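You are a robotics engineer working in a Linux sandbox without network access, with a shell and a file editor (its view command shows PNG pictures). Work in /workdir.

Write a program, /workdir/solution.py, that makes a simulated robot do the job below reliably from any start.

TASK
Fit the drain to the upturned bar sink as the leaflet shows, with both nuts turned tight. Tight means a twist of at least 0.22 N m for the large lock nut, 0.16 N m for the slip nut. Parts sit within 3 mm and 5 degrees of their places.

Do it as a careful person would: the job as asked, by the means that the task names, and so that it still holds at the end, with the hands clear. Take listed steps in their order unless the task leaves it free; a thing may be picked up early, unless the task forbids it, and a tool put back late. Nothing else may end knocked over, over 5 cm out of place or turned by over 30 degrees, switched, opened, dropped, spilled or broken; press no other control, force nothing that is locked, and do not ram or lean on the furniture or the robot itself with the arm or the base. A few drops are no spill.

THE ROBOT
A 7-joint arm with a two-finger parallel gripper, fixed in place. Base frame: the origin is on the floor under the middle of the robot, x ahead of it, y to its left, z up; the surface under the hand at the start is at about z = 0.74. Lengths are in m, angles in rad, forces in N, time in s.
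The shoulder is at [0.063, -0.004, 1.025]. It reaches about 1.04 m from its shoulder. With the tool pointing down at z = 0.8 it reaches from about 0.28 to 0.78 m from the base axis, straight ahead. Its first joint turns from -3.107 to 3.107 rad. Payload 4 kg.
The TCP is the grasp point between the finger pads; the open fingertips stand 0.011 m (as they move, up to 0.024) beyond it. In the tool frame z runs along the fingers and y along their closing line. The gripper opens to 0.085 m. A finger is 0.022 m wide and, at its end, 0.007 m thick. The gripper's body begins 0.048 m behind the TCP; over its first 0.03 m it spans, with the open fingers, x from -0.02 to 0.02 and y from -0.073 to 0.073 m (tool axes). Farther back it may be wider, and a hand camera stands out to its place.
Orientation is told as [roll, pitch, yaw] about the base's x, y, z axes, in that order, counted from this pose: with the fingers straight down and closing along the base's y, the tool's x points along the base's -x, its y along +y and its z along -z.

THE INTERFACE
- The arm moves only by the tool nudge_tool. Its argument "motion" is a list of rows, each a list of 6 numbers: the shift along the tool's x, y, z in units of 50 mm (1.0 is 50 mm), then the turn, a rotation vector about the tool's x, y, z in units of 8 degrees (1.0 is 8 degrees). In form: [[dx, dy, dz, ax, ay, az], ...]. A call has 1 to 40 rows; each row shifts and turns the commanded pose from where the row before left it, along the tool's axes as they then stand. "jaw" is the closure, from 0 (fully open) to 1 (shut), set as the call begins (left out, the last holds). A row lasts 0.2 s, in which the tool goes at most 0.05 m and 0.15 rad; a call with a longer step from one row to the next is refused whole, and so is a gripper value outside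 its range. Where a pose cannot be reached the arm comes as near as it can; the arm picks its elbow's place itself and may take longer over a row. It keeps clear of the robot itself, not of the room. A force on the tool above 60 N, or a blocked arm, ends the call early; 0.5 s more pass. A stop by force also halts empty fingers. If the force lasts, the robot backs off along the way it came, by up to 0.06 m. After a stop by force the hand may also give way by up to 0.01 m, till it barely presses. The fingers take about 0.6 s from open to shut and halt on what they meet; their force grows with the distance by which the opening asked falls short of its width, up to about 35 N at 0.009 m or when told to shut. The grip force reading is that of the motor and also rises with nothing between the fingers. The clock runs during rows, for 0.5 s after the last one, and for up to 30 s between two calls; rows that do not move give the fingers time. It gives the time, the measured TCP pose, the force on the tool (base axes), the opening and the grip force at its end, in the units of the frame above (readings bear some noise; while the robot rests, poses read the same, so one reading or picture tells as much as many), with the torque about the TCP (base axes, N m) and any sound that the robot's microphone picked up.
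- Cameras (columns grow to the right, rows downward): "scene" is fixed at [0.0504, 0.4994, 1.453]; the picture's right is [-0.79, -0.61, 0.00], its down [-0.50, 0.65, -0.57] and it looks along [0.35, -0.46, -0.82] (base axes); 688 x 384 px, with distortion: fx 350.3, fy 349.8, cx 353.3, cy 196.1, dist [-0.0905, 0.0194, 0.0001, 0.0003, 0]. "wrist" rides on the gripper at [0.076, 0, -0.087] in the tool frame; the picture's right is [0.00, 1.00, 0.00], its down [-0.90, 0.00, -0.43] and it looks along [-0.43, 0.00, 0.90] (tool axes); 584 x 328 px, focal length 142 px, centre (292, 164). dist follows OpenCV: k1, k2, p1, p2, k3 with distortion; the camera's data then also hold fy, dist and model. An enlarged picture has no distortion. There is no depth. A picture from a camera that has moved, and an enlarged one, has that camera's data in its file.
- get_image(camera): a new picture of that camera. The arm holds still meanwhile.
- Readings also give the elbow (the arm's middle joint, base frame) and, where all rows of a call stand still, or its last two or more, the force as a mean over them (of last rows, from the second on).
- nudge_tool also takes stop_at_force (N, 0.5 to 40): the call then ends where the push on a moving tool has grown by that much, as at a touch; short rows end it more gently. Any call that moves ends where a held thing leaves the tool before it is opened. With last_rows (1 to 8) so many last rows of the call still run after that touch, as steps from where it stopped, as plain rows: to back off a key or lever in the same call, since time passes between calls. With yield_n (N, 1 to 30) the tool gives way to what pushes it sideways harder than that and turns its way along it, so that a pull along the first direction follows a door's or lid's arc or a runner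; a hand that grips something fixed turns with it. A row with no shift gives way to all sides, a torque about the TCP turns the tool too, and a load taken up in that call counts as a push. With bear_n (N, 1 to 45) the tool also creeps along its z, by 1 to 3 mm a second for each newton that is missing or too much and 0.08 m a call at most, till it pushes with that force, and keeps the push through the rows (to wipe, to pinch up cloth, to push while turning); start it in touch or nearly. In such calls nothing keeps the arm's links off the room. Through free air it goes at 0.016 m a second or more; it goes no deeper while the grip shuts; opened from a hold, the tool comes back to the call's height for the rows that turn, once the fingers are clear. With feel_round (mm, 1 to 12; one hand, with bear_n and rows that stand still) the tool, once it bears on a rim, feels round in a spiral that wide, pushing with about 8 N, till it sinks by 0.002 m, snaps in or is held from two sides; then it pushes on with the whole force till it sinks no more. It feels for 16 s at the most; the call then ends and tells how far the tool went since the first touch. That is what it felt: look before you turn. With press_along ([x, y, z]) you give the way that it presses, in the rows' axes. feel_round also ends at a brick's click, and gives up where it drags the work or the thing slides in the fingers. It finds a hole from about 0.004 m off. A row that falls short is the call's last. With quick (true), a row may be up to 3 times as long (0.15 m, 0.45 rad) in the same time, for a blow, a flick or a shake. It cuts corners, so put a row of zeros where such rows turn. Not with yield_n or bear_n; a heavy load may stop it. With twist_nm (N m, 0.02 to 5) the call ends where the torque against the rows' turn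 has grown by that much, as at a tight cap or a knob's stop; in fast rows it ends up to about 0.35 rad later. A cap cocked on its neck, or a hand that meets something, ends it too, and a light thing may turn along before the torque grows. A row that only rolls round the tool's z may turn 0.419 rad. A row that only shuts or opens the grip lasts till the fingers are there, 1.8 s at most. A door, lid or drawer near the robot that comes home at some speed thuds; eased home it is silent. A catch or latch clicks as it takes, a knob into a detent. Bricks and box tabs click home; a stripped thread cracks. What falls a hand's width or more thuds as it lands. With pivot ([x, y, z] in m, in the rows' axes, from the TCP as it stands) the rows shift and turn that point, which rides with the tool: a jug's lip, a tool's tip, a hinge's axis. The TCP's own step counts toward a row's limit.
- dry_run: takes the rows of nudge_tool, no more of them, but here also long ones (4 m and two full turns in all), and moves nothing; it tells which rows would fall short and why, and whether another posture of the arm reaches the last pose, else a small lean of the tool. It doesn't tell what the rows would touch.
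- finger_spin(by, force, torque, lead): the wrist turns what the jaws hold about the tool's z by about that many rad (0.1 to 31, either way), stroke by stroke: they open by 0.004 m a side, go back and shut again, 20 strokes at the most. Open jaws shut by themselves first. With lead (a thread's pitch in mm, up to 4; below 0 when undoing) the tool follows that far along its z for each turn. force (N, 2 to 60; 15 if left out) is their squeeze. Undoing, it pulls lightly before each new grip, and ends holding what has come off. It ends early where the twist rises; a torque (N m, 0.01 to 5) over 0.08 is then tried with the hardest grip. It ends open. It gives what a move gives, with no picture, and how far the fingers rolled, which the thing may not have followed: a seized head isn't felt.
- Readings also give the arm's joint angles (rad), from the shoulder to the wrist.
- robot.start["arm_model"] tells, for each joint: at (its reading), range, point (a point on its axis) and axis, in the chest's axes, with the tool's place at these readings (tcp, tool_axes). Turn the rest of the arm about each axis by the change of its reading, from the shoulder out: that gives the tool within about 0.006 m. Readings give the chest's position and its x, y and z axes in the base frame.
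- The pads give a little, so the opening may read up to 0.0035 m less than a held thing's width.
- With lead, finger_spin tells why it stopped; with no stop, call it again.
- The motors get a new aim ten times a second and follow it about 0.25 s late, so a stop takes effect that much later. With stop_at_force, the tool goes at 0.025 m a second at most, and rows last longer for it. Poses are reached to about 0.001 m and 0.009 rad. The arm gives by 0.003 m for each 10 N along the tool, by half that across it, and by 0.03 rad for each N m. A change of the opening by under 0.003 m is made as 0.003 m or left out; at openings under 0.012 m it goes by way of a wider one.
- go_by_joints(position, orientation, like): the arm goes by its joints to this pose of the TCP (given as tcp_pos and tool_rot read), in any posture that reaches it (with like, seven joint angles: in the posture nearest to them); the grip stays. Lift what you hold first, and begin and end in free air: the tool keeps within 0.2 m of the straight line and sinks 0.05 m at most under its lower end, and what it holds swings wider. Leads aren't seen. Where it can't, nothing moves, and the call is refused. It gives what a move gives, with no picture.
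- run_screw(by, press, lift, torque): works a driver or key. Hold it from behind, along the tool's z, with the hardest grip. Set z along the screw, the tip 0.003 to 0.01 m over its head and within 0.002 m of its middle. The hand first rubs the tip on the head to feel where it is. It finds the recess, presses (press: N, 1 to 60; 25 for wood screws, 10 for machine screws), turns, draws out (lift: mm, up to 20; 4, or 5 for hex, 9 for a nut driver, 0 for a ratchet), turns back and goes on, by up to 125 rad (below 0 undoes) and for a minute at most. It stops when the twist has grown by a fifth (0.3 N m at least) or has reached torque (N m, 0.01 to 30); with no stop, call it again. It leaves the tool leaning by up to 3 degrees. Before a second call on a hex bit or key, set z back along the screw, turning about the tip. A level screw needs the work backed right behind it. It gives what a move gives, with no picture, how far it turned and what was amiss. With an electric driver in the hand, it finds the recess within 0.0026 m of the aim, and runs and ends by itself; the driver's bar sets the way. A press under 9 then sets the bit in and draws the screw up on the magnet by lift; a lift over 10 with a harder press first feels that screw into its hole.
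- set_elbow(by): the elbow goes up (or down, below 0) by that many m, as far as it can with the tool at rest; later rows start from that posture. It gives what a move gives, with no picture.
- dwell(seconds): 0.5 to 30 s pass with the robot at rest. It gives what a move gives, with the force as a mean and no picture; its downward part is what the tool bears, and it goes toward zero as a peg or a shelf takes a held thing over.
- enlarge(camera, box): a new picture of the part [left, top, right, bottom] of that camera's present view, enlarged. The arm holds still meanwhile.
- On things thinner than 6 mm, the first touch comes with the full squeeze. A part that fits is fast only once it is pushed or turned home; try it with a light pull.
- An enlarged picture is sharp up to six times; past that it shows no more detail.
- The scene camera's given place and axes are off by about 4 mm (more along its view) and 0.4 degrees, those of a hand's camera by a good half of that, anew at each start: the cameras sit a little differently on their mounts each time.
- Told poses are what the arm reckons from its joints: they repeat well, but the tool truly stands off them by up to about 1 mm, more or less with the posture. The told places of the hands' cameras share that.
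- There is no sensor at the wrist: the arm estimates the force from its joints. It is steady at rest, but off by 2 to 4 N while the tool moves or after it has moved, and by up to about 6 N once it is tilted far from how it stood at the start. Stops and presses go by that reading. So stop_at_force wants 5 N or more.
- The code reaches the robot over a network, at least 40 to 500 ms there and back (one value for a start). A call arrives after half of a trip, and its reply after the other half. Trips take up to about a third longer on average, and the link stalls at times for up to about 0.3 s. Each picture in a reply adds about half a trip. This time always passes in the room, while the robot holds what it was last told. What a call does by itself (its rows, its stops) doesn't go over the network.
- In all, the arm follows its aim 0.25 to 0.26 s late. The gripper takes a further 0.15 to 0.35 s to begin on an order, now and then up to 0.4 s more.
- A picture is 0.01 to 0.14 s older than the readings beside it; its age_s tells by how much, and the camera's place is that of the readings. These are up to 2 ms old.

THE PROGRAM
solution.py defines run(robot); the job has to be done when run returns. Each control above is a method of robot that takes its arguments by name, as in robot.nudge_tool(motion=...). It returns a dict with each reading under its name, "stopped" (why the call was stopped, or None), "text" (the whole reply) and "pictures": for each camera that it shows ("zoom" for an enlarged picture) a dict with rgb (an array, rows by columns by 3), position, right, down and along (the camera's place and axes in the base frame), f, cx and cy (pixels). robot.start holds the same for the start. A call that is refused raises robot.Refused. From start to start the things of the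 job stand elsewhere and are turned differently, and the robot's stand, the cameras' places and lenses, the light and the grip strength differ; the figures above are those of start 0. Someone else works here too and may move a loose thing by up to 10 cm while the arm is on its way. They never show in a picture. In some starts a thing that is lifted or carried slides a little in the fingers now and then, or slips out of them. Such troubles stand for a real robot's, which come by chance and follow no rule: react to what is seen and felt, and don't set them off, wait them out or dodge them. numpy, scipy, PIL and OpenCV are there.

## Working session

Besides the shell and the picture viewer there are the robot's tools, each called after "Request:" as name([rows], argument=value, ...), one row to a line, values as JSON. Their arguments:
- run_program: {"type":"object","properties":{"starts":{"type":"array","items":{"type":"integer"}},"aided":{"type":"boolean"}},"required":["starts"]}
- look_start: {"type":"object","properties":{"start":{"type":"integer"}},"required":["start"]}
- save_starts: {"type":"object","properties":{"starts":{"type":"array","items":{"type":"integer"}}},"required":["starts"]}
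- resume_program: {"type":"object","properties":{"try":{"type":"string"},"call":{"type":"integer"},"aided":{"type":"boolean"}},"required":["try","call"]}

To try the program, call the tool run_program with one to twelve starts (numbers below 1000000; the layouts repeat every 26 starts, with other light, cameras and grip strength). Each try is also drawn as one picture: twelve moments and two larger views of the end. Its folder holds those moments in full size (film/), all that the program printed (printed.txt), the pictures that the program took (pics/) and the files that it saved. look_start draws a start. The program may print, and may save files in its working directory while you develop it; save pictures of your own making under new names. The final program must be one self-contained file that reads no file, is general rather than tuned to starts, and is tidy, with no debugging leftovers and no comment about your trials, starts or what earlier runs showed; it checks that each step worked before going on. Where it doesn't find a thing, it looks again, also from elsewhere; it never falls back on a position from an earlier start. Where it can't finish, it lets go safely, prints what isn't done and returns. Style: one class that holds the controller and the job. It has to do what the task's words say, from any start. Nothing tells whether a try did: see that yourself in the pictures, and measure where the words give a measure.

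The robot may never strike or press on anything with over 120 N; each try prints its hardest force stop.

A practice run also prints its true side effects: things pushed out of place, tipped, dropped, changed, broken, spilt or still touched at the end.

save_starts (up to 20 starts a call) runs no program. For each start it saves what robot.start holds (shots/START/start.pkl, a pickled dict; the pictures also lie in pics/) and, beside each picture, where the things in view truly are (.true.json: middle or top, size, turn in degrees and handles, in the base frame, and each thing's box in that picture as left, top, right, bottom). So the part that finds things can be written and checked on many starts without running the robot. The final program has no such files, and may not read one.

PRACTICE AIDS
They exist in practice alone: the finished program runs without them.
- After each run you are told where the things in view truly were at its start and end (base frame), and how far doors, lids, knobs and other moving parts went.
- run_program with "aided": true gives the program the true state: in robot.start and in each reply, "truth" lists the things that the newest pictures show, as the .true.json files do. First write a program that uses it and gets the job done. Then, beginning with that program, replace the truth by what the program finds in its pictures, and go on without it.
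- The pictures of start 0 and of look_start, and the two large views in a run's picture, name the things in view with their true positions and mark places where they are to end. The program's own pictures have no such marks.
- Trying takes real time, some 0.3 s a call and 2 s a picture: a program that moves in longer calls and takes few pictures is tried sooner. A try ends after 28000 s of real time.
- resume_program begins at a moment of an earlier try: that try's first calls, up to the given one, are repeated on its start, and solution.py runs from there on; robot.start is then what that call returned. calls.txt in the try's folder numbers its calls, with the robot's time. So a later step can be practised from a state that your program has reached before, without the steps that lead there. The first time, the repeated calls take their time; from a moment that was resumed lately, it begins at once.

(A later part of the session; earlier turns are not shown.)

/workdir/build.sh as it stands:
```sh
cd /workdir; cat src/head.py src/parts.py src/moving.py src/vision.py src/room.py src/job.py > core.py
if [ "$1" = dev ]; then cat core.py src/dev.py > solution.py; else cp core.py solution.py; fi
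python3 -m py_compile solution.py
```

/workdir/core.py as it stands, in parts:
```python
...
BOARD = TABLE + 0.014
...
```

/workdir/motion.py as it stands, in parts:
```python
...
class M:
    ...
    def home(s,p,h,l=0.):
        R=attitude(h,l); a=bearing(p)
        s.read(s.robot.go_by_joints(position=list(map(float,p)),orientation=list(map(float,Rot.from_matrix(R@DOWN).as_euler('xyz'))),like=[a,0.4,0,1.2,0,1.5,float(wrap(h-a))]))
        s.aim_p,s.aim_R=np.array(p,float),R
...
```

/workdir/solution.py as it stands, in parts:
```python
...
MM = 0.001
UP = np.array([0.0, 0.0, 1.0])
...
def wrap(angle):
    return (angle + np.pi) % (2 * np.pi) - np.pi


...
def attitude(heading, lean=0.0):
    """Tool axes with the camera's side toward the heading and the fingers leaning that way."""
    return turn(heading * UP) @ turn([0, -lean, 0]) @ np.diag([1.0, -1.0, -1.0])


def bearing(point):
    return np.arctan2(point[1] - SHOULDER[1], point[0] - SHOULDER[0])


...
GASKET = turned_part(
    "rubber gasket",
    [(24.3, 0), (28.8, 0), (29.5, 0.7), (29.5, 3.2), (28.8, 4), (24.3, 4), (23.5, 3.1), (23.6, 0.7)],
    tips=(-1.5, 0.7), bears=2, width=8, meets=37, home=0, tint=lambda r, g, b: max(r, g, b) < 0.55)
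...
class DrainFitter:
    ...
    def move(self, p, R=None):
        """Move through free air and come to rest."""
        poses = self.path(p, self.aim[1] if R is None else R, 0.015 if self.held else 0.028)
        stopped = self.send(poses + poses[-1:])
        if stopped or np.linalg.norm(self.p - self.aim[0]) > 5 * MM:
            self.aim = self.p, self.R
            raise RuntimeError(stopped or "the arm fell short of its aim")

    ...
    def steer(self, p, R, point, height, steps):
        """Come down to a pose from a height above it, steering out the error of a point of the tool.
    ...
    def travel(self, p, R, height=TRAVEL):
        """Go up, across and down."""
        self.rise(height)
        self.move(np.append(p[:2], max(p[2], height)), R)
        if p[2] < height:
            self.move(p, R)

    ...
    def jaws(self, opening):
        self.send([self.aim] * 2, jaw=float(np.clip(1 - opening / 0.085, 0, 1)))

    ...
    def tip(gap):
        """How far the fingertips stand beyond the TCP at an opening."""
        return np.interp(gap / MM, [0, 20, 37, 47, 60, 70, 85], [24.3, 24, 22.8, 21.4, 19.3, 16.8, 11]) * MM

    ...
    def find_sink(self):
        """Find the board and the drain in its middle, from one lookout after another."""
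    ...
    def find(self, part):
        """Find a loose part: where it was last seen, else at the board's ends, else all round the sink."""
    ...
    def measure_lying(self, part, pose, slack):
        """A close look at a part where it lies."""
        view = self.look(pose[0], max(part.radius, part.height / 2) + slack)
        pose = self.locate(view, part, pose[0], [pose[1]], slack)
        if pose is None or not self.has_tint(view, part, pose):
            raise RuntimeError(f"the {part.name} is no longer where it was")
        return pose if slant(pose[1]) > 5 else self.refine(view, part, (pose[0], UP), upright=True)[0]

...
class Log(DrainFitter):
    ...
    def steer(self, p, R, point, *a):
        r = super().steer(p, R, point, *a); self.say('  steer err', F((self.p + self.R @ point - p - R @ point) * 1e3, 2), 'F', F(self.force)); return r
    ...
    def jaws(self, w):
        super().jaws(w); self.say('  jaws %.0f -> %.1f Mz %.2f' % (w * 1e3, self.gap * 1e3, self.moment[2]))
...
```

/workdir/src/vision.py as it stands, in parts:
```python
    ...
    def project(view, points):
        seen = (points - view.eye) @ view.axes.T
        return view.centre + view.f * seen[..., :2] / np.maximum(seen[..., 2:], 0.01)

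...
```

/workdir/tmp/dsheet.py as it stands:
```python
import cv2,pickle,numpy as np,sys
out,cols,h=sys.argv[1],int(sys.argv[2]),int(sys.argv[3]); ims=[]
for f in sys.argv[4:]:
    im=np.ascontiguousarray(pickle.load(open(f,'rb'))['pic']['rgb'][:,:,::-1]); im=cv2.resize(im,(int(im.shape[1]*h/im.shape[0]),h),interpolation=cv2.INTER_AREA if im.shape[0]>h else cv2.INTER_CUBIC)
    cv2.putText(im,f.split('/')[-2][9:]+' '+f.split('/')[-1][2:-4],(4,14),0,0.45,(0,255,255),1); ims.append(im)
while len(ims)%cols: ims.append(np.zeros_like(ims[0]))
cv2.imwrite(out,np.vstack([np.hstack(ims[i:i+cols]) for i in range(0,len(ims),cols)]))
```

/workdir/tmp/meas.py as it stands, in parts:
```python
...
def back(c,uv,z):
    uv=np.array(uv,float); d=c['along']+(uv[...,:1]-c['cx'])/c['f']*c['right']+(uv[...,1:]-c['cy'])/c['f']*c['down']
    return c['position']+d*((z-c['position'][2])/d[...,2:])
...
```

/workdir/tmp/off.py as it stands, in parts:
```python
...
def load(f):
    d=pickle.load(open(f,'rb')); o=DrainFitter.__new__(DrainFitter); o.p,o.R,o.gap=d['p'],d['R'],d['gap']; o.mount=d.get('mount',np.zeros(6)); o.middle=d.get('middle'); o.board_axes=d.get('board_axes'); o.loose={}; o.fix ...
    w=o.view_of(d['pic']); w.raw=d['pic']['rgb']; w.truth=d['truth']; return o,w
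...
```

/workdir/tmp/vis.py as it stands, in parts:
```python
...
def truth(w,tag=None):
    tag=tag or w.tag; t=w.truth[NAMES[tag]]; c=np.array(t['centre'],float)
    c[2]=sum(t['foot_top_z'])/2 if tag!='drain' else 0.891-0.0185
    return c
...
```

```bash
cd /workdir && sed -n 7,50p runs/024_start42/log.txt | cut -c1-200; echo; sed -n 12,40p runs/024_start43/log.txt | cut -c1-200; echo;  sed -n 14,24p runs/024_start26/log.txt | cut -c1-200; sed -n 14,24p runs/024_start40/log.txt | cut -c1-200; grep survey runs/024_start40/log.txt; ls runs/024_start42/*.pkl runs/024_start43/v_0[3-6]*
```

```text
 15    43 mount [-2.5, -0.2, -0.1, 0.4, 1.4, 0.2] drain [455.5, -456.3, 872.4] board 45.3
 16    45   jaws 85 -> 85.3 Mz 0.02
 19    53 survey {'fiber': [304.0, -609.0, 763.0], 'lock ': [235.0, -511.0, 759.0], 'rubbe': [368.0, -672.0, 764.0]}
 20    58   jaws 85 -> 85.3 Mz -0.12
 22    62 survey {'slip ': [593.0, -317.0, 757.0], 'tailp': [529.0, -275.0, 791.0], 'colla': [688.0, -282.0, 759.0]}
 22    62 ===== rubber gasket
 26    72   jaws 85 -> 85.3 Mz -0.26
 28    76 survey {'fiber': [304.0, -609.0, 762.0], 'rubbe': [368.0, -673.0, 762.0]}
 28    76 grip rubber gasket [382.4, -651.6, 782.2] swing 0.4 lean 10
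 29    82   jaws 22 -> 22.3 Mz -0.04
 32    87   loc rubber gasket OK  0.67 [366.9, -672.5, 764.1] d [-1.1, 0.1, 2.2] slant 0.7
 32    87 grip rubber gasket [383.1, -652.8, 786.9] swing 0.3 lean 10
 37    96   steer err [0.37, -0.32, -0.12] F [0.6, 0.3, -1.1]
 38    96   loc rubber gasket OK  0.67 [366.9, -672.1, 764.3] d [-0.1, 0.4, -0.1] slant 0.5
 39    98   jaws -1 -> 4.9 Mz -0.05
 39    98 PUT BACK the fingers did not get the rubber gasket {'rubbe': [0.363, -0.666, 0.766], 'fiber': [0.304, -0.608, 0.763], 'colla': [0.687, -0.282, 0.761], 'flang': [0.529, -0.274, 0.791], 'large
 40   100   jaws 17 -> 16.8 Mz -0.16
 45   112   jaws 85 -> 84.7 Mz -0.26
 47   115 survey {'rubbe': [362.0, -667.0, 761.0], 'fiber': [304.0, -609.0, 762.0]}
 47   115 grip rubber gasket [382.3, -650.1, 782.1] swing -0.1 lean 25
 48   121   jaws 22 -> 22.0 Mz 0.04
 51   126   loc rubber gasket OK  0.68 [360.6, -667.1, 764.0] d [-0.9, 0.2, 2.5] slant 0.6
 51   126 grip rubber gasket [384.7, -659.5, 787.0] swing -0.2 lean 5
 56   135   steer err [-0.12, 0.23, -0.27] F [1.7, 0.4, -0.4]
 57   135   loc rubber gasket OK  0.63 [360.6, -666.8, 764.3] d [-0.0, 0.3, 0.1] slant 0.2
 58   137   jaws -1 -> 7.2 Mz -0.08
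 59   138   STOP stopped in row 3: the held thing left the tool; the commanded pose is now the measured one [0.3846, -0.6595, 0.8072] [-0.3, -0.2, -1.1] [-0.03, -0.21, -0.06] 0.0
 59   138 PUT BACK stopped in row 3: the held thing left the tool; the commanded pose is now the measured one {'rubbe': [0.361, -0.659, 0.764], 'fiber': [0.304, -0.608, 0.763], 'colla': [0.687, -0.282
 60   140   jaws 22 -> 22.0 Mz -0.08
 66   153   jaws 85 -> 85.3 Mz -0.21
 68   157 survey {'fiber': [304.0, -609.0, 762.0], 'rubbe': [361.0, -660.0, 762.0]}
 68   157 PUT BACK the hand cannot get at the rubber gasket {'rubbe': [0.361, -0.659, 0.764], 'fiber': [0.304, -0.608, 0.763], 'colla': [0.687, -0.282, 0.761], 'flang': [0.529, -0.274, 0.791], 'large'
 72   168   jaws 85 -> 85.3 Mz -0.09
 74   172 survey {'fiber': [304.0, -609.0, 763.0], 'rubbe': [361.0, -660.0, 762.0]}
 74   172 PUT BACK the hand cannot get at the rubber gasket {'rubbe': [0.361, -0.659, 0.764], 'fiber': [0.304, -0.608, 0.763], 'colla': [0.687, -0.282, 0.761], 'flang': [0.529, -0.274, 0.791], 'large'
 78   182   jaws 85 -> 85.3 Mz -0.20
 80   186 survey {'rubbe': [361.0, -660.0, 762.0], 'fiber': [304.0, -609.0, 762.0]}
 80   186 PUT BACK the hand cannot get at the rubber gasket {'rubbe': [0.361, -0.659, 0.764], 'fiber': [0.304, -0.608, 0.763], 'colla': [0.687, -0.282, 0.761], 'flang': [0.529, -0.274, 0.791], 'large'
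 84   197   jaws 85 -> 85.3 Mz -0.23
 86   201 survey {'rubbe': [361.0, -660.0, 762.0], 'fiber': [304.0, -609.0, 763.0]}
 86   201 PUT BACK the hand cannot get at the rubber gasket {'rubbe': [0.361, -0.659, 0.764], 'fiber': [0.304, -0.608, 0.763], 'colla': [0.687, -0.282, 0.761], 'flang': [0.529, -0.274, 0.791], 'large'
 86   201 PUT BACK None {'rubbe': [0.361, -0.659, 0.764], 'fiber': [0.304, -0.608, 0.763], 'colla': [0.687, -0.282, 0.761], 'flang': [0.529, -0.274, 0.791], 'large': [0.235, -0.511, 0.76], 'slip ': [0

 22    57 ===== rubber gasket
 26    66   jaws 85 -> 85.2 Mz -0.07
 28    68 survey {'rubbe': [565.0, 65.0, 762.0], 'fiber': [656.0, 65.0, 761.0]}
 28    68 grip rubber gasket [564.4, 90.0, 785.3] swing -0.1 lean 0
 29    73   jaws 22 -> 22.4 Mz 0.16
 32    78   loc rubber gasket OK  0.67 [565.2, 64.5, 764.4] d [0.1, -0.3, 2.0] slant 0.2
 32    78 grip rubber gasket [564.6, 89.7, 787.4] swing -0.1 lean 0
 37    85   steer err [-0.25, -0.26, 0.62] F [0.6, -0.4, -0.2]
 38    85   loc rubber gasket OK  0.72 [564.7, 64.4, 764.0] d [-0.5, -0.1, -0.5] slant 0.2
 39    86   jaws -1 -> 0.0 Mz 0.24
 39    86 PUT BACK the fingers did not get the rubber gasket {'rubbe': [0.566, 0.074, 0.783], 'fiber': [0.655, 0.065, 0.763], 'colla': [0.569, -0.342, 0.761], 'flang': [0.791, -0.32, 0.791], 'large': 
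 40    88   jaws 12 -> 11.6 Mz 0.16
 45    97   jaws 85 -> 85.2 Mz 0.15
 47   100 survey {'lock ': [740.0, 64.0, 770.0], 'rubbe': [565.0, 62.0, 761.0], 'fiber': [655.0, 65.0, 762.0]}
 47   100 grip rubber gasket [564.4, 86.8, 781.4] swing -0.1 lean 0
 48   105   jaws 22 -> 22.0 Mz 0.24
 51   110   loc rubber gasket OK  0.68 [564.6, 61.3, 764.1] d [-0.4, -0.3, 3.4] slant 0.2
 51   110 grip rubber gasket [564.1, 86.5, 787.1] swing -0.1 lean 0
 56   116   steer err [-0.28, -0.22, -0.6] F [0.2, 0.2, -0.6]
 57   116   loc rubber gasket OK  0.71 [564.8, 61.2, 764.2] d [0.2, -0.2, -0.0] slant 0.1
 58   118   jaws -1 -> 8.1 Mz 0.27
 60   119   loc rubber gasket OK  0.71 [564.9, 60.5, 784.8] d [-0.3, -0.5, -0.1] slant 0.4
 60   119   held [0.2, 25.7, 22.4] [0.2, -0.3] gap 8.1 moved 0.6
 63   126   loc rubber gasket OK  0.72 [614.7, -104.5, 912.9] d [0.2, 0.1, 0.2] slant 0.0
 63   126   held [0.4, 25.5, 22.1] [0.1, -0.3] gap 8.1 moved 0.3
 65   127   loc drain OK  0.79 [654.9, -150.6, 872.7] d [0.3, 0.0, 0.4] slant 0.0
 67   129   loc rubber gasket OK  0.72 [655.4, -151.4, 905.3] d [0.1, -0.3, 0.3] slant 0.0
 67   129   held [0.5, 25.8, 21.8] [0.1, -0.3] gap 8.1 moved 0.4
 71   134   steer err [0.19, 0.01, -0.03] F [1.0, 0.2, -0.3]

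 27    66 survey {'fiber': [596.0, -164.0, 763.0], 'lock ': [508.0, -128.0, 758.0], 'rubbe': [686.0, -163.0, 763.0]}
 27    66 grip rubber gasket [685.1, -138.2, 785.9] swing 0.3 lean 0
 28    72   jaws 22 -> 22.4 Mz 0.11
 31    77   loc rubber gasket OK  0.74 [686.3, -164.6, 763.7] d [0.1, -1.2, 0.6] slant 0.5
 31    77 grip rubber gasket [685.3, -139.3, 786.6] swing 0.3 lean 0
 36    84   steer err [0.31, -0.17, -0.65] F [2.1, -1.2, 3.0]
 37    84   loc rubber gasket OK  0.71 [686.5, -164.7, 763.9] d [0.1, -0.2, 0.1] slant 0.4
 38    86   jaws -1 -> 8.0 Mz -0.06
 40    87   loc rubber gasket OK  0.71 [687.6, -164.4, 783.6] d [1.2, 0.5, -0.9] slant 0.2
 40    87   held [1.0, 24.8, 23.0] [0.2, -0.2] gap 8.0 moved 1.6
 43    96   loc rubber gasket OK  0.72 [543.2, 80.7, 912.6] d [0.0, 0.1, 0.1] slant 0.1
 27    69 survey {'fiber': [605.0, -84.0, 761.0], 'rubbe': [515.0, -84.0, 762.0]}
 27    69 grip rubber gasket [514.2, -58.6, 782.9] swing 0.2 lean 0
 28    75   jaws 22 -> 22.0 Mz 0.05
 31    80   loc rubber gasket OK  0.74 [514.6, -84.5, 764.0] d [-0.0, -0.7, 1.8] slant 0.3
 31    80 grip rubber gasket [514.2, -59.3, 787.0] swing 0.2 lean 0
 36    87   steer err [-0.04, 0.55, -1.01] F [-0.8, 0.2, 2.6]
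 37    87   loc rubber gasket OK  0.74 [514.7, -84.7, 764.2] d [0.0, -0.3, 0.0] slant 0.2
 38    89   jaws -1 -> 8.0 Mz 0.12
 40    90   loc rubber gasket OK  0.73 [514.5, -85.0, 783.9] d [-0.2, 0.1, -1.2] slant 0.3
 40    90   held [-0.1, 25.8, 23.1] [0.3, 0.4] gap 8.0 moved 1.2
 43    96   loc rubber gasket OK  0.76 [577.5, -244.7, 912.7] d [0.1, 0.6, 0.3] slant 0.3
 18    49 survey {'tailp': [681.0, -471.0, 789.0], 'colla': [603.0, -460.0, 757.0]}
 21    57 survey {'fiber': [605.0, -84.0, 762.0], 'lock ': [726.0, -115.0, 759.0], 'rubbe': [514.0, -84.0, 761.0]}
 27    69 survey {'fiber': [605.0, -84.0, 761.0], 'rubbe': [515.0, -84.0, 762.0]}
 62   122 survey {'fiber': [605.0, -84.0, 762.0], 'lock ': [726.0, -115.0, 759.0]}
 97   180 survey {'lock ': [726.0, -115.0, 761.0]}
181   363 survey {'tailp': [680.0, -472.0, 790.0], 'colla': [603.0, -462.0, 755.0]}
187   375 survey {'tailp': [681.0, -472.0, 789.0], 'colla': [602.0, -462.0, 755.0]}
193   386 survey {'tailp': [681.0, -472.0, 789.0], 'colla': [602.0, -462.0, 756.0]}
199   398 survey {'tailp': [681.0, -472.0, 789.0], 'colla': [603.0, -462.0, 754.0]}
205   410 survey {'tailp': [681.0, -471.0, 789.0], 'colla': [602.0, -461.0, 756.0]}
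211   421 survey {'tailp': [681.0, -471.0, 789.0], 'colla': [603.0, -462.0, 754.0]}
runs/024_start42/fits.pkl
runs/024_start42/s_022.pkl
runs/024_start42/v_005.pkl
runs/024_start42/v_007.pkl
runs/024_start42/v_009.pkl
runs/024_start42/v_011.pkl
runs/024_start42/v_013.pkl
runs/024_start42/v_015.pkl
runs/024_start42/v_019.pkl
runs/024_start42/v_022.pkl
runs/024_start42/v_028.pkl
runs/024_start42/v_032.pkl
runs/024_start42/v_038.pkl
runs/024_start42/v_047.pkl
runs/024_start42/v_051.pkl
runs/024_start42/v_057.pkl
runs/024_start42/v_068.pkl
runs/024_start42/v_074.pkl
runs/024_start42/v_080.pkl
runs/024_start42/v_086.pkl
runs/024_start43/v_032.pkl
runs/024_start43/v_038.pkl
runs/024_start43/v_047.pkl
runs/024_start43/v_051.pkl
runs/024_start43/v_057.pkl
runs/024_start43/v_060.pkl
runs/024_start43/v_063.pkl
runs/024_start43/v_065.pkl
runs/024_start43/v_067.pkl
```

```bash
cd /workdir && ./build.sh dev && cat >> solution.py <<'E'
def run(robot):
    o = Log(robot); o.find_sink()
    c0 = np.array(o.truth['rubber gasket']['centre']) if 'rubber gasket' in o.truth else None
    pose = o.find(GASKET); home = pose[0].copy(); home[2] = .764
    along = o.board_axes[:, 0] * np.sign(o.board_axes[:, 0] @ (o.middle - home))
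    h = np.arctan2(along[1], along[0]) + np.pi / 2; h = bearing(home) + wrap(2 * (h - bearing(home))) / 2
    flat = o.middle + .858 * UP - .002 * UP + o.board_axes[:, 0] * 0.058 * np.sign(o.board_axes[0, 0] * 0 + 1) + o.board_axes[:, 1] * 0.03
    def trial(tips, ask, lean, back):
        t = o.truth['rubber gasket']; c = np.array(t['centre'])
        R = attitude(h, np.radians(lean)); side = 0.0252 * np.sign(R[:, 1] @ along)
        gp = lambda c: c + side * R[:, 1] - (o.tip(.008) - (2 - tips) * MM / np.cos(np.radians(lean))) * R[:, 2]
        o.jaws(0.022); o.travel(gp(c) + 0.025 * UP, R, max(c[2], o.p[2] - .05) + 0.05)
        try: c = o.measure_lying(GASKET, (c, UP), 0.008)[0]
        except RuntimeError: print('lost', t); return False
        o.steer(gp(c), R, np.zeros(3), 0.012, 3); err = o.p - gp(c); f = o.force[2]
        o.jaws(ask * MM); g0 = o.gap; t1 = dict(o.truth['rubber gasket'])
        try:
            o.move(o.aim[0] + 0.03 * UP); o.move(o.aim[0] + 0.03 * R[:, 0] * [1, 1, 0]); o.dwell = o.robot.dwell(seconds=3)
        except RuntimeError as e: pass
        t2 = o.truth['rubber gasket']; ok = t2['centre'][2] > c[2] + 0.02
        print('%s tips %.1f ask %.1f lean %d | dz %.1f Fz %.1f gap %.1f %.1f tilt %s %s lift %.0f %s' % ('rail' if c[2] < .8 else 'flat', tips, ask, lean, err[2] * 1e3, f, g0 * 1e3, o.gap * 1e3, t1['tilt'], t2['tilt'], (t2['centre'][2] - c[2]) * 1e3, 'OK' if ok else 'FAIL'))
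        if ok:
            o.travel(gp(back) + 0.002 * UP, R, max(back[2] + 0.05, o.p[2]) + (0.03 if back[2] > c[2] + .05 else 0))
        o.jaws(0.022); o.move(o.aim[0] + 0.02 * UP)
        return True
    for a in ((-4, 0, 0), (-4, 6, 0), (-4, 0, 10), (-4, 6, 10), (-3, 5, 0), (-1.5, 6, 0), (-1.5, 6, 10)):
        if not trial(*a, home): return
    trial(-4, 6, 0, flat)
    for a in ((0.7, 6, 0), (0, 6, 0), (-1, 6, 0), (0, 7, 0), (0, 0, 0), (-1, 0, 0), (0.7, 7, 0), (0.7, 0, 0)):
        if not trial(*a, flat): return
E
```

```text
(no output)
```

Request:
run_program(starts=[43,42,26,40], aided=true)

```text
start 43: the program ran to its end; ended at 380 s after 290 calls; force stops 0; side effects: none; picture: runs/025_start43/film.png
truly, at the start (base frame, m): rubber gasket middle [0.565, 0.065, 0.764], turned -90.0 degrees; fiber ring middle [0.655, 0.065, 0.763], turned -90.0 degrees; collared washer middle [0.569, -0.342, 0.761], turned -63.0 degrees; flanged tailpiece middle [0.791, -0.32, 0.791], turned 173.0 degrees; large lock nut middle [0.745, 0.065, 0.76], turned -90.0 degrees; slip nut middle [0.58, -0.413, 0.761], turned -34.0 degrees; upturned bar sink middle [0.655, -0.15, 0.822], turned -90.0 degrees
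truly, at the end (base frame, m): rubber gasket middle [0.624, -0.092, 0.856], turned -74.0 degrees; fiber ring middle [0.655, 0.065, 0.763], turned -90.0 degrees; collared washer middle [0.569, -0.342, 0.761], turned -63.0 degrees; flanged tailpiece middle [0.791, -0.32, 0.791], turned 173.0 degrees; large lock nut middle [0.745, 0.065, 0.76], turned -90.0 degrees; slip nut middle [0.58, -0.413, 0.761], turned -34.0 degrees; upturned bar sink middle [0.656, -0.151, 0.822], turned -90.0 degrees; sink drain board middle [0.655, -0.15, 0.752], turned -90.0 degrees; leaflet middle [0.93, -0.12, 0.873], turned -88.0 degrees
rail tips -4.0 ask 0.0 lean 0 | dz -0.4 Fz -0.2 gap 8.1 8.1 tilt 0 0 lift 30 OK
rail tips -4.0 ask 6.0 lean 0 | dz 0.3 Fz -0.7 gap 8.1 8.1 tilt 0 0 lift 31 OK
rail tips -4.0 ask 0.0 lean 10 | dz -0.0 Fz -0.4 gap 8.1 8.1 tilt 0 0 lift 30 OK
rail tips -4.0 ask 6.0 lean 10 | dz -0.3 Fz -0.9 gap 8.1 8.1 tilt 0 0 lift 30 OK
rail tips -3.0 ask 5.0 lean 0 | dz 0.1 Fz -1.1 gap 8.1 8.1 tilt 0 0 lift 30 OK
rail tips -1.5 ask 6.0 lean 0 | dz 0.1 Fz -0.2 gap 8.1 8.1 tilt 0 0 lift 30 OK
rail tips -1.5 ask 6.0 lean 10 | dz 0.7 Fz -0.6 gap 8.1 5.2 tilt 0 14 lift 26 OK
rail tips -4.0 ask 6.0 lean 0 | dz 3.3 Fz 5.0 gap 7.5 7.5 tilt 0 0 lift 27 OK
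flat tips 0.7 ask 6.0 lean 0 | dz 0.4 Fz -0.7 gap 7.5 7.5 tilt 0 0 lift 30 OK
flat tips 0.0 ask 6.0 lean 0 | dz 0.1 Fz -0.3 gap 7.5 7.5 tilt 0 0 lift 31 OK
flat tips -1.0 ask 6.0 lean 0 | dz 0.5 Fz -0.2 gap 7.5 7.5 tilt 0 0 lift 30 OK
flat tips 0.0 ask 7.0 lean 0 | dz 0.5 Fz -0.2 gap 7.5 7.5 tilt 0 0 lift -0 FAIL
flat tips 0.0 ask 0.0 lean 0 | dz 0.0 Fz -0.7 gap 7.5 7.5 tilt 0 0 lift 31 OK
flat tips -1.0 ask 0.0 lean 0 | dz 0.4 Fz -0.7 gap 7.5 7.5 tilt 0 0 lift 31 OK
flat tips 0.7 ask 7.0 lean 0 | dz 0.1 Fz -1.1 gap 7.5 7.5 tilt 0 0 lift 30 OK
flat tips 0.7 ask 0.0 lean 0 | dz -0.2 Fz -0.9 gap 7.5 0.0 tilt 0 0 lift -0 FAIL

start 42: the program ran to its end; ended at 481 s after 293 calls; force stops 0; side effects: none; picture: runs/025_start42/film.png
truly, at the start (base frame, m): rubber gasket middle [0.368, -0.672, 0.764], turned 45.0 degrees; fiber ring middle [0.304, -0.608, 0.763], turned 45.0 degrees; collared washer middle [0.687, -0.282, 0.761], turned -180.0 degrees; flanged tailpiece middle [0.529, -0.274, 0.791], turned 138.0 degrees; large lock nut middle [0.235, -0.511, 0.76], turned 131.0 degrees; slip nut middle [0.592, -0.316, 0.761], turned 148.0 degrees; leaflet middle [0.272, -0.247, 0.873], turned 45.0 degrees; upturned bar sink middle [0.456, -0.456, 0.822], turned 45.0 degrees
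truly, at the end (base frame, m): rubber gasket middle [0.475, -0.394, 0.856], turned -28.0 degrees; fiber ring middle [0.304, -0.608, 0.763], turned 45.0 degrees; collared washer middle [0.687, -0.282, 0.761], turned -180.0 degrees; flanged tailpiece middle [0.529, -0.274, 0.791], turned 138.0 degrees; large lock nut middle [0.235, -0.511, 0.76], turned 131.0 degrees; slip nut middle [0.592, -0.316, 0.761], turned 148.0 degrees; upturned bar sink middle [0.456, -0.456, 0.822], turned 45.0 degrees; sink drain board middle [0.456, -0.456, 0.752], turned 45.0 degrees; leaflet middle [0.272, -0.247, 0.873], turned 45.0 degrees; scrap tray middle [0.774, -0.145, 0.753], turned 45.0 degrees
rail tips -4.0 ask 0.0 lean 0 | dz 3.6 Fz 7.4 gap 7.5 8.1 tilt 0 6 lift 21 OK
rail tips -4.0 ask 6.0 lean 0 | dz 3.8 Fz 4.3 gap 8.1 8.1 tilt 0 0 lift 26 OK
rail tips -4.0 ask 0.0 lean 10 | dz 5.4 Fz 7.5 gap 5.5 0.0 tilt 10 12 lift -2 FAIL
rail tips -4.0 ask 6.0 lean 10 | dz 3.2 Fz 3.8 gap 8.1 8.1 tilt 11 11 lift 26 OK
rail tips -3.0 ask 5.0 lean 0 | dz 2.7 Fz 5.6 gap 8.1 8.1 tilt 0 0 lift 25 OK
rail tips -1.5 ask 6.0 lean 0 | dz 1.4 Fz 1.9 gap 8.1 8.1 tilt 0 0 lift 28 OK
rail tips -1.5 ask 6.0 lean 10 | dz 2.8 Fz 3.7 gap 6.7 6.7 tilt 11 0 lift -0 FAIL
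rail tips -4.0 ask 6.0 lean 0 | dz 3.9 Fz 4.9 gap 8.1 8.1 tilt 0 0 lift 26 OK
flat tips 0.7 ask 6.0 lean 0 | dz 0.0 Fz 0.2 gap 8.1 8.1 tilt 0 0 lift 30 OK
flat tips 0.0 ask 6.0 lean 0 | dz 0.2 Fz 0.1 gap 8.1 8.1 tilt 0 0 lift 30 OK
flat tips -1.0 ask 6.0 lean 0 | dz 0.6 Fz 2.2 gap 8.1 8.1 tilt 2 2 lift 30 OK
flat tips 0.0 ask 7.0 lean 0 | dz -0.1 Fz 1.3 gap 8.1 8.1 tilt 0 0 lift 30 OK
flat tips 0.0 ask 0.0 lean 0 | dz 0.4 Fz -0.2 gap 8.1 8.1 tilt 0 0 lift 30 OK
flat tips -1.0 ask 0.0 lean 0 | dz 0.6 Fz 1.2 gap 7.5 7.5 tilt 0 0 lift 29 OK
flat tips 0.7 ask 7.0 lean 0 | dz 0.1 Fz 0.6 gap 8.1 8.1 tilt 0 0 lift 30 OK
flat tips 0.7 ask 0.0 lean 0 | dz 0.4 Fz -0.4 gap 7.5 7.5 tilt 0 1 lift 29 OK

start 26: the program ran to its end; ended at 407 s after 295 calls; force stops 0; side effects: none; picture: runs/025_start26/film.png
truly, at the start (base frame, m): rubber gasket middle [0.685, -0.165, 0.764], turned 90.0 degrees; fiber ring middle [0.595, -0.165, 0.763], turned 90.0 degrees; collared washer middle [0.7, 0.213, 0.761], turned -73.0 degrees; flanged tailpiece middle [0.505, 0.265, 0.791], turned 90.0 degrees; large lock nut middle [0.507, -0.129, 0.76], turned 68.0 degrees; slip nut middle [0.672, 0.289, 0.761], turned -45.0 degrees; leaflet middle [0.323, 0.038, 0.873], turned 90.0 degrees; upturned bar sink middle [0.595, 0.05, 0.822], turned 90.0 degrees
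truly, at the end (base frame, m): rubber gasket middle [0.625, -0.007, 0.856], turned 92.0 degrees; fiber ring middle [0.595, -0.165, 0.763], turned 90.0 degrees; collared washer middle [0.7, 0.213, 0.761], turned -73.0 degrees; flanged tailpiece middle [0.505, 0.265, 0.791], turned 90.0 degrees; large lock nut middle [0.507, -0.129, 0.76], turned 68.0 degrees; slip nut middle [0.672, 0.289, 0.761], turned -45.0 degrees; upturned bar sink middle [0.595, 0.05, 0.822], turned 90.0 degrees; sink drain board middle [0.595, 0.05, 0.752], turned 90.0 degrees; leaflet middle [0.323, 0.038, 0.873], turned 90.0 degrees
rail tips -4.0 ask 0.0 lean 0 | dz -0.4 Fz 3.4 gap 8.0 8.0 tilt 0 0 lift 30 OK
rail tips -4.0 ask 6.0 lean 0 | dz -0.6 Fz 2.6 gap 8.0 8.4 tilt 0 15 lift 22 OK
rail tips -4.0 ask 0.0 lean 10 | dz 0.1 Fz 2.5 gap 8.0 8.0 tilt 0 0 lift 30 OK
rail tips -4.0 ask 6.0 lean 10 | dz 0.1 Fz 1.5 gap 8.0 8.0 tilt 0 0 lift 30 OK
rail tips -3.0 ask 5.0 lean 0 | dz -0.1 Fz 1.8 gap 8.0 8.0 tilt 0 0 lift 30 OK
rail tips -1.5 ask 6.0 lean 0 | dz 0.4 Fz 2.0 gap 8.0 8.0 tilt 0 0 lift 30 OK
rail tips -1.5 ask 6.0 lean 10 | dz -1.0 Fz 1.9 gap 8.0 8.0 tilt 0 0 lift 30 OK
rail tips -4.0 ask 6.0 lean 0 | dz -0.4 Fz 1.1 gap 8.0 8.0 tilt 0 0 lift 31 OK
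flat tips 0.7 ask 6.0 lean 0 | dz -0.4 Fz 3.1 gap 8.0 8.0 tilt 0 0 lift 30 OK
flat tips 0.0 ask 6.0 lean 0 | dz 0.7 Fz 3.6 gap 8.0 8.0 tilt 0 0 lift 31 OK
flat tips -1.0 ask 6.0 lean 0 | dz 1.5 Fz 5.7 gap 8.0 8.0 tilt 0 0 lift 29 OK
flat tips 0.0 ask 7.0 lean 0 | dz 0.5 Fz 3.0 gap 8.0 8.0 tilt 0 0 lift 29 OK
flat tips 0.0 ask 0.0 lean 0 | dz 0.5 Fz 2.8 gap 8.0 8.0 tilt 0 0 lift 30 OK
flat tips -1.0 ask 0.0 lean 0 | dz 1.5 Fz 4.3 gap 8.0 8.0 tilt 0 0 lift 28 OK
flat tips 0.7 ask 7.0 lean 0 | dz -0.0 Fz 2.4 gap 8.0 8.0 tilt 0 0 lift 30 OK
flat tips 0.7 ask 0.0 lean 0 | dz 0.2 Fz 3.8 gap 8.0 8.0 tilt 0 0 lift 30 OK

start 40: the program ran to its end; ended at 400 s after 290 calls; force stops 0; side effects: none; picture: runs/025_start40/film.png
truly, at the start (base frame, m): rubber gasket middle [0.515, -0.085, 0.764], turned -90.0 degrees; fiber ring middle [0.605, -0.085, 0.763], turned -90.0 degrees; collared washer middle [0.602, -0.462, 0.761], turned 92.0 degrees; flanged tailpiece middle [0.68, -0.472, 0.791], turned -167.0 degrees; large lock nut middle [0.726, -0.116, 0.76], turned -109.0 degrees; slip nut middle [0.63, -0.6, 0.757], turned 145.0 degrees; upturned bar sink middle [0.605, -0.3, 0.822], turned -90.0 degrees
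truly, at the end (base frame, m): rubber gasket middle [0.577, -0.241, 0.856], turned -102.0 degrees; fiber ring middle [0.605, -0.085, 0.763], turned -90.0 degrees; collared washer middle [0.602, -0.462, 0.761], turned 92.0 degrees; flanged tailpiece middle [0.68, -0.472, 0.791], turned -167.0 degrees; large lock nut middle [0.726, -0.116, 0.76], turned -109.0 degrees; slip nut middle [0.63, -0.6, 0.757], turned 144.0 degrees; upturned bar sink middle [0.605, -0.301, 0.822], turned -90.0 degrees; sink drain board middle [0.605, -0.3, 0.752], turned -90.0 degrees; leaflet middle [0.877, -0.316, 0.873], turned -89.0 degrees
rail tips -4.0 ask 0.0 lean 0 | dz -0.2 Fz 1.9 gap 8.0 8.0 tilt 0 0 lift 30 OK
rail tips -4.0 ask 6.0 lean 0 | dz -0.1 Fz 2.5 gap 8.0 8.0 tilt 0 0 lift 30 OK
rail tips -4.0 ask 0.0 lean 10 | dz 0.3 Fz 2.8 gap 8.0 8.0 tilt 0 0 lift 30 OK
rail tips -4.0 ask 6.0 lean 10 | dz -0.4 Fz 2.1 gap 8.0 8.0 tilt 0 0 lift 30 OK
rail tips -3.0 ask 5.0 lean 0 | dz -0.2 Fz 2.4 gap 8.0 8.0 tilt 0 0 lift 30 OK
rail tips -1.5 ask 6.0 lean 0 | dz -0.0 Fz 0.2 gap 8.0 8.0 tilt 0 0 lift 30 OK
rail tips -1.5 ask 6.0 lean 10 | dz 0.3 Fz 2.2 gap 8.0 8.0 tilt 1 0 lift 30 OK
rail tips -4.0 ask 6.0 lean 0 | dz -0.2 Fz 3.0 gap 8.0 8.0 tilt 0 0 lift 31 OK
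flat tips 0.7 ask 6.0 lean 0 | dz 0.1 Fz 2.6 gap 8.0 8.0 tilt 0 0 lift 30 OK
flat tips 0.0 ask 6.0 lean 0 | dz 0.2 Fz 3.4 gap 8.0 8.0 tilt 0 0 lift 30 OK
flat tips -1.0 ask 6.0 lean 0 | dz 0.6 Fz 4.0 gap 8.0 8.0 tilt 0 0 lift 29 OK
flat tips 0.0 ask 7.0 lean 0 | dz -0.3 Fz 1.6 gap 8.0 8.0 tilt 0 0 lift 30 OK
flat tips 0.0 ask 0.0 lean 0 | dz -0.3 Fz 2.7 gap 8.0 8.0 tilt 0 0 lift 30 OK
flat tips -1.0 ask 0.0 lean 0 | dz 0.7 Fz 2.9 gap 8.0 8.0 tilt 0 0 lift 29 OK
flat tips 0.7 ask 7.0 lean 0 | dz 0.4 Fz 2.1 gap 8.0 8.0 tilt 0 1 lift 30 OK
flat tips 0.7 ask 0.0 lean 0 | dz -0.6 Fz 1.2 gap 8.0 0.0 tilt 0 0 lift -0 FAIL
```

```bash
cd /workdir && R=runs/024_start42; python3 tmp/dsheet.py tmp/a.png 3 330 $R/v_028.pkl $R/v_032.pkl $R/v_038.pkl runs/024_start43/v_028.pkl runs/024_start43/v_032.pkl runs/024_start40/v_181.pkl
```

```text
(no output)
```

View /workdir/tmp/a.png

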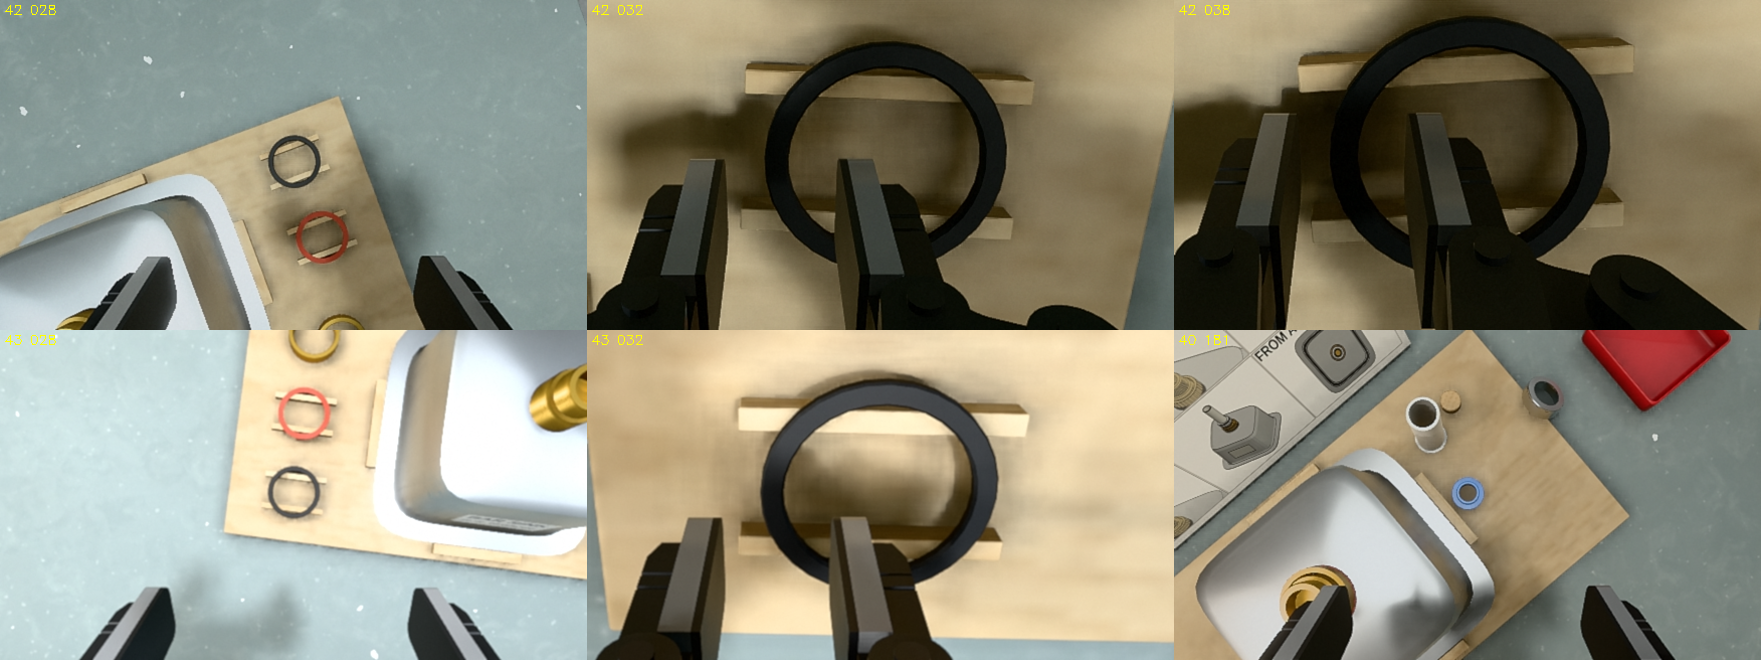

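```bash
cd /workdir
cat > tmp/t.py <<'E'
from off import *
ims=[]
for f in ('runs/024_start40/v_181.pkl','runs/024_start42/v_028.pkl'):
    o,w=load(f); k=2.6
    im=cv2.resize(np.ascontiguousarray(w.raw[:,:,::-1]),None,fx=k,fy=k,interpolation=cv2.INTER_CUBIC)
    for half,z,col in ((.125,BOARD+.002,(0,255,0)),(.138,BOARD+.01,(255,0,255))):
        P=o.middle+z*UP+np.array([[1,1,0],[1,-1,0],[-1,-1,0],[-1,1,0]])*half@o.board_axes.T
        cv2.polylines(im,[np.round(o.project(w,P)*k).astype(np.int32)],True,col,1,cv2.LINE_AA)
    ims.append(im[:, :900])
cv2.imwrite('tmp/a.png',np.hstack(ims))
E
python3 tmp/t.py
```

```text
(no output)
```

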